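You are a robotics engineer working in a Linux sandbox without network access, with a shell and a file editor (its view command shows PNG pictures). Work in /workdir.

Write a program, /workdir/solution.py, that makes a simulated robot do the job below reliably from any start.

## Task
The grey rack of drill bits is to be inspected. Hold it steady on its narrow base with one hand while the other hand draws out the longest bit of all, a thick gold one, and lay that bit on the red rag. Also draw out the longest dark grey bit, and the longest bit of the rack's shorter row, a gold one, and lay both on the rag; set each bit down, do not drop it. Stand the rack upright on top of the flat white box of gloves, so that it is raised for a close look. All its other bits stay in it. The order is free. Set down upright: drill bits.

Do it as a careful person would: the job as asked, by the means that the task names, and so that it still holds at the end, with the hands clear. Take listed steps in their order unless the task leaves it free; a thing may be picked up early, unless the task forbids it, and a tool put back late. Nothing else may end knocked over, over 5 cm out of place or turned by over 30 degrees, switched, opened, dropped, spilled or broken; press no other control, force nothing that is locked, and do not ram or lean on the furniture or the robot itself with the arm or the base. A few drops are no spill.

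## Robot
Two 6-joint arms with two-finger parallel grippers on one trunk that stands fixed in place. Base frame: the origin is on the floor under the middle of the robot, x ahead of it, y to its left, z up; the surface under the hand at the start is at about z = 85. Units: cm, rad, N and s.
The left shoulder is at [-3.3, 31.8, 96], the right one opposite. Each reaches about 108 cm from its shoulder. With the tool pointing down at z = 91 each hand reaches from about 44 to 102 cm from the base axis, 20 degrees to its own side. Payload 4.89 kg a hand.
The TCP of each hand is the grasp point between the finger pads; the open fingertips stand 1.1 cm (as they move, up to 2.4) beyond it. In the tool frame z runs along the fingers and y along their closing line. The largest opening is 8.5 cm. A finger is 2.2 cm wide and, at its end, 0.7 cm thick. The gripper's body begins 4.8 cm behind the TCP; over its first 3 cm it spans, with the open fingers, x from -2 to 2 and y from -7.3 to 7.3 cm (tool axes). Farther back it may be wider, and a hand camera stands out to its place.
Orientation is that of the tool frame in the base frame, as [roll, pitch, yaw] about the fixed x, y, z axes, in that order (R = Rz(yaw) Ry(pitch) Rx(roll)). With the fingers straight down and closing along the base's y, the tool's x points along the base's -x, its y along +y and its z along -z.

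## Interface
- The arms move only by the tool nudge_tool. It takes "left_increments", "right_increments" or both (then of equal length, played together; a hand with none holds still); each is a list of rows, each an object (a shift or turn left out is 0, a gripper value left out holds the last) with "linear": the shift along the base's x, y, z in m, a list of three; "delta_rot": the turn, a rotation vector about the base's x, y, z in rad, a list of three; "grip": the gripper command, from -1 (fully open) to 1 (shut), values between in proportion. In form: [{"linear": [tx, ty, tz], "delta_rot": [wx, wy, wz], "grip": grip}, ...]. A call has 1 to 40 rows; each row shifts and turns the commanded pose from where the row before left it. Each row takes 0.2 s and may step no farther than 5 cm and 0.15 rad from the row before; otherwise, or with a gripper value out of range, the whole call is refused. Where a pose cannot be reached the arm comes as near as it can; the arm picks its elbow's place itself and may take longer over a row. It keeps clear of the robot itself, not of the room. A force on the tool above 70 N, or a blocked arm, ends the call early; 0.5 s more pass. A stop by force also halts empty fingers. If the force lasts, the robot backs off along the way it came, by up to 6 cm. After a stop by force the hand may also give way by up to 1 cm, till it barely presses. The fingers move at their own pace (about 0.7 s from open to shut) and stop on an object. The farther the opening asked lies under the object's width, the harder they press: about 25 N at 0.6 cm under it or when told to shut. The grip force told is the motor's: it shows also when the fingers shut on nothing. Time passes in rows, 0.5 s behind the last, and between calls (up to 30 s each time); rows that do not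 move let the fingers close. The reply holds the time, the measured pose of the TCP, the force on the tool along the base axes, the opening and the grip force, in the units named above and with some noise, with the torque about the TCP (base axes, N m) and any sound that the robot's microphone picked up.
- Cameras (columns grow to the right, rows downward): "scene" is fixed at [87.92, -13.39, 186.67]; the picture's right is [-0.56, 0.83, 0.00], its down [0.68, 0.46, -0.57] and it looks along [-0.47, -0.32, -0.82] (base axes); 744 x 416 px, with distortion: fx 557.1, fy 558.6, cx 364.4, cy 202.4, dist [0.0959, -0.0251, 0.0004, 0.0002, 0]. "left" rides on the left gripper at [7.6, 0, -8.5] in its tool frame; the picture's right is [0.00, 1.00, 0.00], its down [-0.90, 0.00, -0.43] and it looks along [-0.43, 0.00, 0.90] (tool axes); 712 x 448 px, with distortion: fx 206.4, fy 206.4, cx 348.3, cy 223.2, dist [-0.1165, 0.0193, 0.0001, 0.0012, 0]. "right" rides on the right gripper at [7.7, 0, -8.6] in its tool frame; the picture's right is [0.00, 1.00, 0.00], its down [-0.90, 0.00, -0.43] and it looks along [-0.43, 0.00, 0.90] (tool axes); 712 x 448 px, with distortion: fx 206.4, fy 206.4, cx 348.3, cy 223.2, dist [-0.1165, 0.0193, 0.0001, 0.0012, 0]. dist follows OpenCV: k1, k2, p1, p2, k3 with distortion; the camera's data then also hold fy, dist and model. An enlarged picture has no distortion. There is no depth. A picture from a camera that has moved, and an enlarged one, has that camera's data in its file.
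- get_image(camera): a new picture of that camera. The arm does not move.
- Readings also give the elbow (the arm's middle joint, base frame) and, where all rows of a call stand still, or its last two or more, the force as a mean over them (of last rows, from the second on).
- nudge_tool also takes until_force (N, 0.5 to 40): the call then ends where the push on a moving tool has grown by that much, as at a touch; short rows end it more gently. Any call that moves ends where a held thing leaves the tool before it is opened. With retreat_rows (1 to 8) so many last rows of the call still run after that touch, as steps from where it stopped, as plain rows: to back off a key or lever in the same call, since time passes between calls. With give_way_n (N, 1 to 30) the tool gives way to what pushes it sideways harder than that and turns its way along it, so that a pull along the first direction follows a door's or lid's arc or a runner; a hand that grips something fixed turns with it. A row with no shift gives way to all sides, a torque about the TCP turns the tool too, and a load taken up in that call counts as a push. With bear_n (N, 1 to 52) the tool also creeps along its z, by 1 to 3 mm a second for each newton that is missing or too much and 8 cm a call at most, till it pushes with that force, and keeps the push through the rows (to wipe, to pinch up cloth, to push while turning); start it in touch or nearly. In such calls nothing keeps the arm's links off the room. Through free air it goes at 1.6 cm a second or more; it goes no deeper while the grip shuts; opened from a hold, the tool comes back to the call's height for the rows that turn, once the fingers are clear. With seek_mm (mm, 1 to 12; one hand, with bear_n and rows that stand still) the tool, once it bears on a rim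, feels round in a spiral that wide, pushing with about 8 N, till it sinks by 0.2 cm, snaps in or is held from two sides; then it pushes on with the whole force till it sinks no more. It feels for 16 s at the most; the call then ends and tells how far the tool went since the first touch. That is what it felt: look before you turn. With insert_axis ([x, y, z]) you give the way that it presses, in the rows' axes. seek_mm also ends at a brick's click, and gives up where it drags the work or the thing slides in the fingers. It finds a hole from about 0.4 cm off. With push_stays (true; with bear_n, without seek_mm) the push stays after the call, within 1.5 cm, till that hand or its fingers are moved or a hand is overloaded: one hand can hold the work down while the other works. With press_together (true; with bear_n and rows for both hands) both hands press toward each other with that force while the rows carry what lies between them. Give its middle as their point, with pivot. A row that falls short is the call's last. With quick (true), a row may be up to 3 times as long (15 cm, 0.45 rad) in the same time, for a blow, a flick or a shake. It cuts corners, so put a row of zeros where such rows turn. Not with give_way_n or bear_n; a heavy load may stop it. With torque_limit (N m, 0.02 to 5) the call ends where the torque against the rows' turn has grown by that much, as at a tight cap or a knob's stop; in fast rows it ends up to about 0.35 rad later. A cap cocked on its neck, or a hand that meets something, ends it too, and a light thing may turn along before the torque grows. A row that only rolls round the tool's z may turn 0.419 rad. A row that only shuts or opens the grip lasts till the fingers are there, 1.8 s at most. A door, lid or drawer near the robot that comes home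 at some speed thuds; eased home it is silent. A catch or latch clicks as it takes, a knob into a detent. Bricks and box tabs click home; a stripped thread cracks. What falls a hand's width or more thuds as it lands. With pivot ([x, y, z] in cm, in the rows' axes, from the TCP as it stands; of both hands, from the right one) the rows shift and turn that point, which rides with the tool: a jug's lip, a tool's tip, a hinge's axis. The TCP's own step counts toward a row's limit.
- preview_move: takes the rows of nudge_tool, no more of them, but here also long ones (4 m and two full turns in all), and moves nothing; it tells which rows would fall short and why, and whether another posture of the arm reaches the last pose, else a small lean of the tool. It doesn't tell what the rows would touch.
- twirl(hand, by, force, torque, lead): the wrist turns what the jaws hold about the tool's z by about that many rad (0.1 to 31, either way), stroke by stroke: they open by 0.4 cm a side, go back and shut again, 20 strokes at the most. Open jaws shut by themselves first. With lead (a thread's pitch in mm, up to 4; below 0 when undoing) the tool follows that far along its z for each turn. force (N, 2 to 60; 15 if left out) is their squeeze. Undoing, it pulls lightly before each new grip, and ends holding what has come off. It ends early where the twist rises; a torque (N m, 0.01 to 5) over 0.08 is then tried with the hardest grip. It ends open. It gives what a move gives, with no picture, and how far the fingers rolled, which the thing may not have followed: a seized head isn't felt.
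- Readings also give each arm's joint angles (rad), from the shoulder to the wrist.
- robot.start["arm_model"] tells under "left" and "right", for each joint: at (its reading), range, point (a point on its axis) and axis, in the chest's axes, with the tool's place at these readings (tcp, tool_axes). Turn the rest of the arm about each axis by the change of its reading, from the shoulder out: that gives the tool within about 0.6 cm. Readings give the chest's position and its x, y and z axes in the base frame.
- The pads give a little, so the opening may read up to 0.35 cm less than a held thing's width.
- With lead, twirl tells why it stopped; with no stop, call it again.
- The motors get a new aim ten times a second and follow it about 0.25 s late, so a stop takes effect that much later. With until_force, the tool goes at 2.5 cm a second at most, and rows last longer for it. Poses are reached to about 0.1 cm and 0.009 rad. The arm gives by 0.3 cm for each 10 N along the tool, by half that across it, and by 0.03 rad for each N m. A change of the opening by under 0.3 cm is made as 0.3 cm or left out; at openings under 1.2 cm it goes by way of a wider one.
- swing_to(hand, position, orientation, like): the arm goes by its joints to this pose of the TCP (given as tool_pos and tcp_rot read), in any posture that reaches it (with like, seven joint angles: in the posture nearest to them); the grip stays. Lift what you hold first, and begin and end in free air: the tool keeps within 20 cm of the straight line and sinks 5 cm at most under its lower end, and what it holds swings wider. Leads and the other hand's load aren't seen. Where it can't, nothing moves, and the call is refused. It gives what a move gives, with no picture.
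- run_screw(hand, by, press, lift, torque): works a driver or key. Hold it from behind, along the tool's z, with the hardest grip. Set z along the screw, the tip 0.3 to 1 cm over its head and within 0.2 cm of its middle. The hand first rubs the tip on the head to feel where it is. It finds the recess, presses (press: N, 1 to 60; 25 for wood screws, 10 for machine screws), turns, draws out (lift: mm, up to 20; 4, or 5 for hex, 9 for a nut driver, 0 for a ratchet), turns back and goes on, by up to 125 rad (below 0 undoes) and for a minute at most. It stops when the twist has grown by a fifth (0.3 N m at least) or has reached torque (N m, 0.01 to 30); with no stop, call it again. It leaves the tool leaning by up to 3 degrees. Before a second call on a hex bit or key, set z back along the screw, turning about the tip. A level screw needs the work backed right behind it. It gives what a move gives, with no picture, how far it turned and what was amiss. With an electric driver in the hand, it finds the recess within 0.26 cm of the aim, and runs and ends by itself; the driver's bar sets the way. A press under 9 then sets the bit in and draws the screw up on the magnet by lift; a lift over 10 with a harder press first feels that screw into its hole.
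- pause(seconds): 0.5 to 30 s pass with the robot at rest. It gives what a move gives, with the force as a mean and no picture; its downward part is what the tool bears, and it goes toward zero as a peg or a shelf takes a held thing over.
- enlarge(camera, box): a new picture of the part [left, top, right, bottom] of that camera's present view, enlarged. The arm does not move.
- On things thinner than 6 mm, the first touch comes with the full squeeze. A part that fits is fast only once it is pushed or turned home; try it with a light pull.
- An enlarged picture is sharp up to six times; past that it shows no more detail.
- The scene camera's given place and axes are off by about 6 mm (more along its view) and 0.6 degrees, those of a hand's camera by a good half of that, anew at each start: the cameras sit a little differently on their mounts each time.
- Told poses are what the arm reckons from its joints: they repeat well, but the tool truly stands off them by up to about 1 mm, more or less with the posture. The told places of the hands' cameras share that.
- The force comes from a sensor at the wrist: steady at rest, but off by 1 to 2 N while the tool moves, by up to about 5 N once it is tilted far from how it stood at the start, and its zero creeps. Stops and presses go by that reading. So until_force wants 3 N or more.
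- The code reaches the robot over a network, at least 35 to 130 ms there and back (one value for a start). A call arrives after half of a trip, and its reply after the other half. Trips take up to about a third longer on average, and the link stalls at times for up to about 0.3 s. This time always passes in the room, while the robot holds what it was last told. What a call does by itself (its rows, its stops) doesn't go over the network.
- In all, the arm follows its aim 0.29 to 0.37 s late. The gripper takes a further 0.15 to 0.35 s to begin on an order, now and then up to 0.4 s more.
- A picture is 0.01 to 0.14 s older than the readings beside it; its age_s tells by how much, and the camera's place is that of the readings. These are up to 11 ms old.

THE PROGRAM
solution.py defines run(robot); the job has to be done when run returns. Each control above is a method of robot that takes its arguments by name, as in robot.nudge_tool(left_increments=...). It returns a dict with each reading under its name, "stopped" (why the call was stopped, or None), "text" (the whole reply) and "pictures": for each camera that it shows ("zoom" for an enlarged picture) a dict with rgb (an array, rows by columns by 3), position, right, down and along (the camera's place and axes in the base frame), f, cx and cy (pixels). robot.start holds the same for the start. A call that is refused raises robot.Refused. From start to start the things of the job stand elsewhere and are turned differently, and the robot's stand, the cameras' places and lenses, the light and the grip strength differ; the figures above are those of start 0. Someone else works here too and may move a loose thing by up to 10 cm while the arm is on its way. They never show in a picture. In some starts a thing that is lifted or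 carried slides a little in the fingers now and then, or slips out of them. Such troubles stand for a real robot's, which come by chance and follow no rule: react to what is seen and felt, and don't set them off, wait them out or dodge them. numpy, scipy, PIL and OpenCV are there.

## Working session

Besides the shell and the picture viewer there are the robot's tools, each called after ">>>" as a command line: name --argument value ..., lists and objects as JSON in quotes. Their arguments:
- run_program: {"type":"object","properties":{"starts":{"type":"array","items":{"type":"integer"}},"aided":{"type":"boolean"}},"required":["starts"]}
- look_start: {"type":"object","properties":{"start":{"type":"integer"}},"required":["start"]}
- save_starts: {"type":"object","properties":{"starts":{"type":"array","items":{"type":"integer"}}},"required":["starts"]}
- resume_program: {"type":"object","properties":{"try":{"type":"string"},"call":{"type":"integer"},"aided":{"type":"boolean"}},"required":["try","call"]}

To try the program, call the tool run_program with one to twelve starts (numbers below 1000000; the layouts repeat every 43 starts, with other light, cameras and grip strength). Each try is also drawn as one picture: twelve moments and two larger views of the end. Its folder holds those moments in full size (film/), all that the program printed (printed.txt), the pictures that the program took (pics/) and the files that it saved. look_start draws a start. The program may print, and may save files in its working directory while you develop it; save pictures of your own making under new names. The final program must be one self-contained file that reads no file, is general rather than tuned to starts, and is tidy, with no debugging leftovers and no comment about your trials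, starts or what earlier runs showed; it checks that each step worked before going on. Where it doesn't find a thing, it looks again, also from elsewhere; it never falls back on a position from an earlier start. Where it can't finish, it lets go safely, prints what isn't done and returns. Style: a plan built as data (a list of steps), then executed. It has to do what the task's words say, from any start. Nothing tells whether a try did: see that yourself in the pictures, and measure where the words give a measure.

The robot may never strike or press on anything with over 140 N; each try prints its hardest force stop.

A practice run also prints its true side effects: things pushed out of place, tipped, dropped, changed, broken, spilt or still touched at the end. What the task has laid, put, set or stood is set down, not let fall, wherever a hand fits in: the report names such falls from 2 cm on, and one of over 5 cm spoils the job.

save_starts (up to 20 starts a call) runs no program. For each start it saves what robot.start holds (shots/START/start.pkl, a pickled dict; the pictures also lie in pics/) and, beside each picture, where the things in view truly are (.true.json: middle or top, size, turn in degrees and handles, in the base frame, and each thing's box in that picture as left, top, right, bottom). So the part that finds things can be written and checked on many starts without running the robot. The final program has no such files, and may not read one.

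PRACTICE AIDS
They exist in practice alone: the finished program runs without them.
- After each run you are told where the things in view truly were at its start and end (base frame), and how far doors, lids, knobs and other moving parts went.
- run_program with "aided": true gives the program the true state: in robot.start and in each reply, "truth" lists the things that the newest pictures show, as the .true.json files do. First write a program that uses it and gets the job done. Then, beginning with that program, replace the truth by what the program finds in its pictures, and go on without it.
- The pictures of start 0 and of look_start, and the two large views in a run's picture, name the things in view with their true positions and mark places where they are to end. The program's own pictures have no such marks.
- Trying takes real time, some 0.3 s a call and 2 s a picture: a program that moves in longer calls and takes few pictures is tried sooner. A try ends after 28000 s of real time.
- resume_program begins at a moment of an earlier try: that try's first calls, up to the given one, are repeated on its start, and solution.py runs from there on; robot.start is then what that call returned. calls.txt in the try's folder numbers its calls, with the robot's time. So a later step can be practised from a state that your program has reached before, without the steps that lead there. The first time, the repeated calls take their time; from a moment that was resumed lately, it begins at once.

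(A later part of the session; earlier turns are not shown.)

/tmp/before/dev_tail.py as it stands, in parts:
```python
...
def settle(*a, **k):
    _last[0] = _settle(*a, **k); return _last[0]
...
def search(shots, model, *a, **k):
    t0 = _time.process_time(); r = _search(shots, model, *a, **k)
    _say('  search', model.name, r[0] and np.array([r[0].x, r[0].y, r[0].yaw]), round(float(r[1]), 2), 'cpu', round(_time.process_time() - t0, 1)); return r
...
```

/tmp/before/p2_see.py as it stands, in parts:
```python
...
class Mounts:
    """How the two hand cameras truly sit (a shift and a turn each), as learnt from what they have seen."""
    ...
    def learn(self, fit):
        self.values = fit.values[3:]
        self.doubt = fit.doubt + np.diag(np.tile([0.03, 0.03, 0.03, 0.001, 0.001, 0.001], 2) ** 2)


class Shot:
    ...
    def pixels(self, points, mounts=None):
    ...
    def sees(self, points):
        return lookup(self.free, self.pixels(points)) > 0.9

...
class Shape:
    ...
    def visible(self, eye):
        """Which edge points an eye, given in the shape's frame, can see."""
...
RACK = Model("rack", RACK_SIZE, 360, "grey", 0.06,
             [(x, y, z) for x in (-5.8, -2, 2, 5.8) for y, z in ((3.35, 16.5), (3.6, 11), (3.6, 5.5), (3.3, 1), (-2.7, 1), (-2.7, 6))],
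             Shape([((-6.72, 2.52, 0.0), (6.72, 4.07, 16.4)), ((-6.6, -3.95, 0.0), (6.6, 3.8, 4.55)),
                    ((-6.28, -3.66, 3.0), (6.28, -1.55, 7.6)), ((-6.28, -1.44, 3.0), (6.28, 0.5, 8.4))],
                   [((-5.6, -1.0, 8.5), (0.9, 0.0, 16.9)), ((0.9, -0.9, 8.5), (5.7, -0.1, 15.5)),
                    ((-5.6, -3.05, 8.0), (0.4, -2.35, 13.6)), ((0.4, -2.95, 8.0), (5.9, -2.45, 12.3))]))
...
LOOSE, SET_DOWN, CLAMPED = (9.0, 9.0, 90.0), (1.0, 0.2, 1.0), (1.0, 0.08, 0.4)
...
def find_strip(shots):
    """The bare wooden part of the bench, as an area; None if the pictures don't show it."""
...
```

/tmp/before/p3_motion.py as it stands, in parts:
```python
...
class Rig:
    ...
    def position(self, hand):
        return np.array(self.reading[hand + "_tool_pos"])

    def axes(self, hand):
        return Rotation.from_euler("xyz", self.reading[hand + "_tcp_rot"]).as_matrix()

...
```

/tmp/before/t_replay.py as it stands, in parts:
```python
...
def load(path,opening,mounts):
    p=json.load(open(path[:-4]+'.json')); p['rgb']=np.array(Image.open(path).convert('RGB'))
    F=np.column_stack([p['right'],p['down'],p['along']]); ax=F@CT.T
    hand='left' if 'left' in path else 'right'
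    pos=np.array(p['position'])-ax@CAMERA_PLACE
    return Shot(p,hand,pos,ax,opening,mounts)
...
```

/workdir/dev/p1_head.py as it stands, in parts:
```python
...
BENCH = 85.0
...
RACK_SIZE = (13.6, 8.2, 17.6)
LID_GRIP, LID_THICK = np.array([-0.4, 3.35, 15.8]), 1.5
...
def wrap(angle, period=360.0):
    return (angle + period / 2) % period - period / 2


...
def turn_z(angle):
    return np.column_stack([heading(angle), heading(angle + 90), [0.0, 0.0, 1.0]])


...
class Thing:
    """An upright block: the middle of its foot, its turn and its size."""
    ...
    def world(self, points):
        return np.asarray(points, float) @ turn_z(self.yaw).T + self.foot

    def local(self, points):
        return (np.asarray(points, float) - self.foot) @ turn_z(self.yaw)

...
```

View /workdir/runs/028_start2185/film.png

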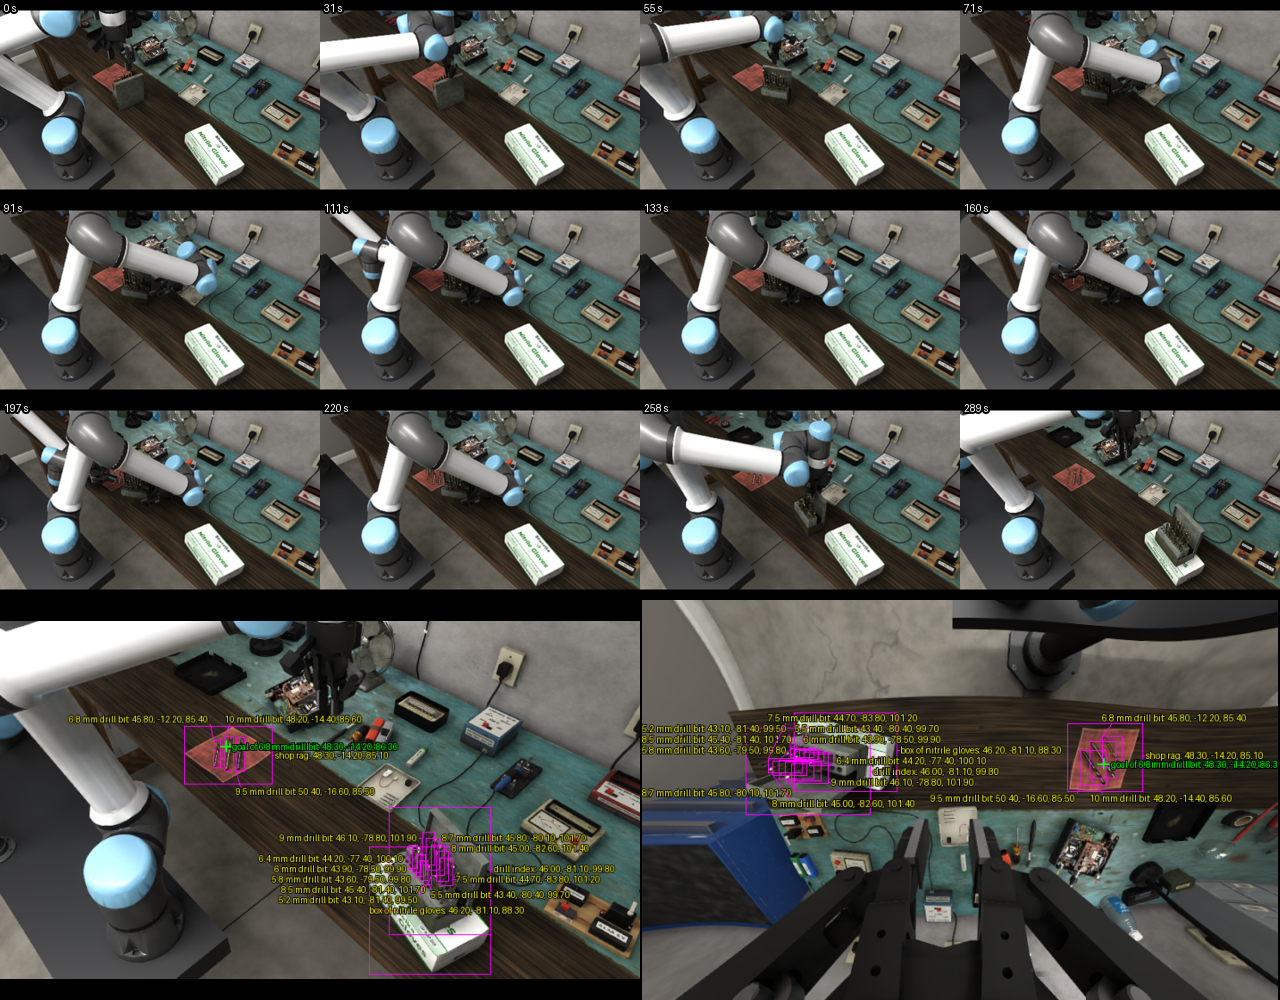

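```bash
cd /workdir/dev && cat > _m.py <<'EOF'
from t_replay import *
import cv2
d='/workdir/runs/028_start2185/pics/'
P=lambda t:np.array([t.x,t.y,t.yaw])
m=Mounts(); first=[load(d+k+'.png',o,m) for k,o in (('003_left',8.5),('004_right',8.5),('007_right',8.5),('011_right',2.7))]
r0,_=search(first[:2],RACK,(36,61,-110,20)); f=settle(first,RACK,r0); print('start',P(f.thing),f.support,f.values[3:]); m.learn(f)
s1,s2,s3=load(d+'027_right.png',2.7,m),load(d+'033_right.png',8.5,m),load(d+'044_right.png',8.5,m)
az=np.degrees(np.arctan2(s1.axes[0,1],-s1.axes[1,1])); az0=np.degrees(np.arctan2(first[3].axes[0,1],-first[3].axes[1,1]))
yaw=wrap(f.thing.yaw+az-az0); e=Thing(*(s1.position-turn_z(yaw)@LID_GRIP)[:2],BENCH,yaw,RACK_SIZE); print('expected from the hand',P(e))
f1=settle([s1],RACK,e,SET_DOWN); print('after set-down',P(f1.thing),f1.support)
f2=settle([s1,s2],RACK,e,SET_DOWN); print('with base view',P(f2.thing),f2.support)
f2l=settle([s1,s2],RACK,e,LOOSE); print('   same, loose',P(f2l.thing),f2l.support)
sv=[load(d+k+'.png',8.5,m) for k in ('038_left','039_right')]; r1,_=search(sv,RACK,(36,61,-110,20))
f3=settle(sv+[s3],RACK,r1); print('second look',P(f3.thing),f3.support)
ims=[]
for s,ft in ((s2,f2),(s3,f3)):
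    im=np.ascontiguousarray((255*(s.picture['rgb']/255.)**.6).astype(np.uint8)); im=cv2.resize(im,None,fx=2,fy=2)
    k=RACK.shape.visible(ft.thing.local(s.origin)); pts=ft.thing.world(RACK.shape.points[k]); pts=pts[s.sees(pts)]
    for u,v in s.pixels(pts,ft.values[3:]): cv2.circle(im,(int(2*u+.5),int(2*v+.5)),1,(255,0,0),-1)
    ims.append(im[:700,400:1000])
Image.fromarray(np.hstack(ims)).save('/tmp/a.png')
EOF
python3 _m.py
```

```text
start [ 42.45 -33.57 166.9 ] [0.77 0.81 0.6  0.87] [ 0.15  0.09  1.14 -0.    0.   -0.   -0.17  0.12  0.15 -0.   -0.   -0.  ]
expected from the hand [ 46.81 -35.2  -57.5 ]
after set-down [ 46.79 -35.24 -57.56] [0.87]
with base view [ 46.67 -35.28 -57.74] [0.87 0.58]
   same, loose [ 46.67 -35.28 -57.75] [0.87 0.57]
second look [ 46.51 -35.29 302.61] [0.82 0.73 0.73]
```

View /tmp/a.png

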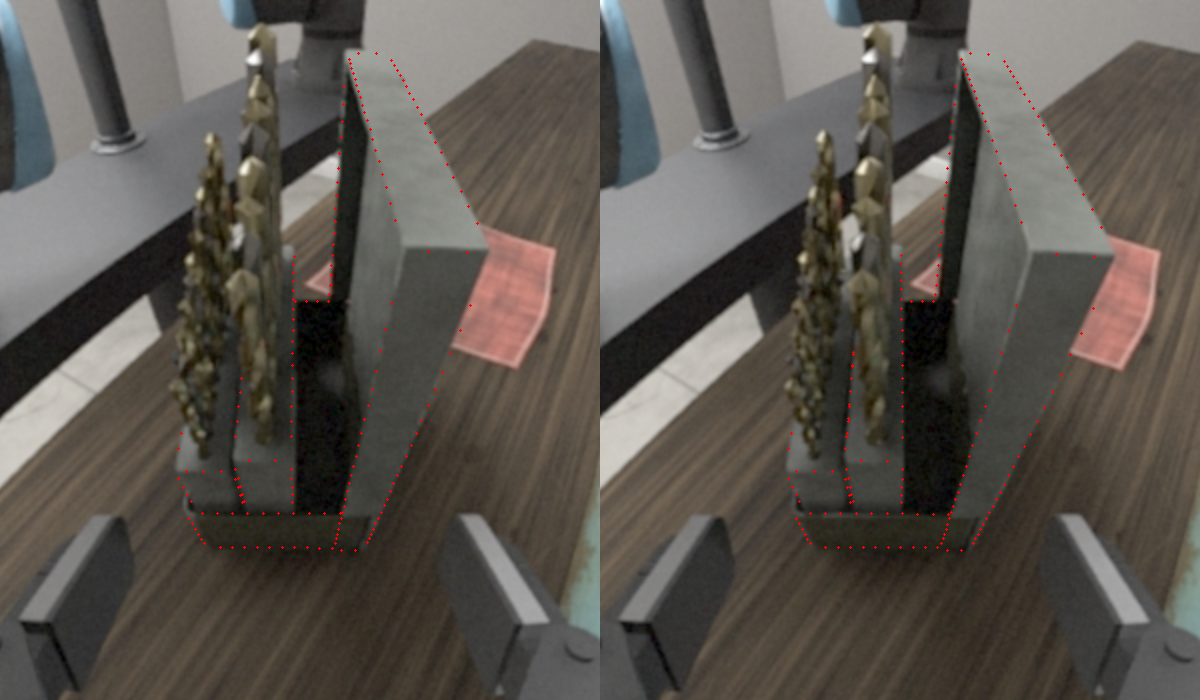

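```bash
cd /workdir/dev && cat > t_base.py <<'EOF'
import os; os.environ['OMP_NUM_THREADS']=os.environ['OPENBLAS_NUM_THREADS']='1'
from t_replay import *
from multiprocessing import Pool
def one(run):
    fs=[f for f in sorted(glob.glob(run+'/pics/*.png')) if not os.path.basename(f).startswith('000')]
    if [f[:-4].split('_')[-1] for f in fs[:6]]!=['left']+5*['right']: return
    m=Mounts(); S=[load(f,o,m) for f,o in zip(fs,(8.5,8.5,8.5,2.7,2.7,8.5))]
    if abs(S[5].position[2]-95.3)>1: return
    r0,_=search(S[:2],RACK,find_strip(S[:2])+np.array([2,-2,2,-2])); f=settle(S[:4],RACK,r0); m.learn(f)
    az=lambda s:np.degrees(np.arctan2(s.axes[0,1],-s.axes[1,1]))
    yaw=wrap(f.thing.yaw+az(S[4])-az(S[3])); e=Thing(*(S[4].position-turn_z(yaw)@LID_GRIP)[:2],BENCH,yaw,RACK_SIZE)
    g=settle(S[4:6],RACK,e,SET_DOWN); h=settle(S[5:6],RACK,e)
    return os.path.basename(run),f.support[-1],g.support[-1],h.support[0]
if __name__=='__main__':
    runs=[r for r in sorted(glob.glob('/workdir/runs/02[3458]*'))]
    with Pool(2) as p: R=[r for r in p.map(one,runs,1) if r]
    A=np.array([r[1:] for r in R]); print(len(R))
    for k,n in enumerate(('lid view','base view','base view alone')): print(n,np.sort(A[:,k])[:8],'median',np.median(A[:,k]).round(2))
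    for r in sorted(R,key=lambda r:r[2])[:4]: print(r[0],np.array(r[1:]))
EOF
python3 t_base.py
```

```text
44
lid view [0.7  0.75 0.75 0.78 0.78 0.78 0.79 0.8 ] median 0.86
base view [0.58 0.68 0.7  0.72 0.74 0.74 0.75 0.75] median 0.79
base view alone [0.61 0.69 0.74 0.74 0.75 0.77 0.77 0.77] median 0.81
028_start2185 [0.86 0.58 0.61]
028_start2167 [0.75 0.68 0.69]
024_start892 [0.94 0.7  0.74]
023_start642 [0.78 0.72 0.75]
```

```bash
cd /workdir && python3 - <<'EOF'
import glob
from PIL import Image, ImageDraw
runs=sorted(glob.glob('runs/028_*'))
tiles=[]
for r in runs:
    im=Image.open(sorted(glob.glob(r+'/film/*.png'))[-1]).convert('RGB').resize((496,277))
    ImageDraw.Draw(im).text((4,262),r.split('_')[-1],fill='yellow'); tiles.append(im)
W=Image.new('RGB',(496*3,277*4))
for i,t in enumerate(tiles): W.paste(t,(496*(i%3),277*(i//3)))
W.save('/tmp/ends.png')
EOF
```

```text
(no output)
```

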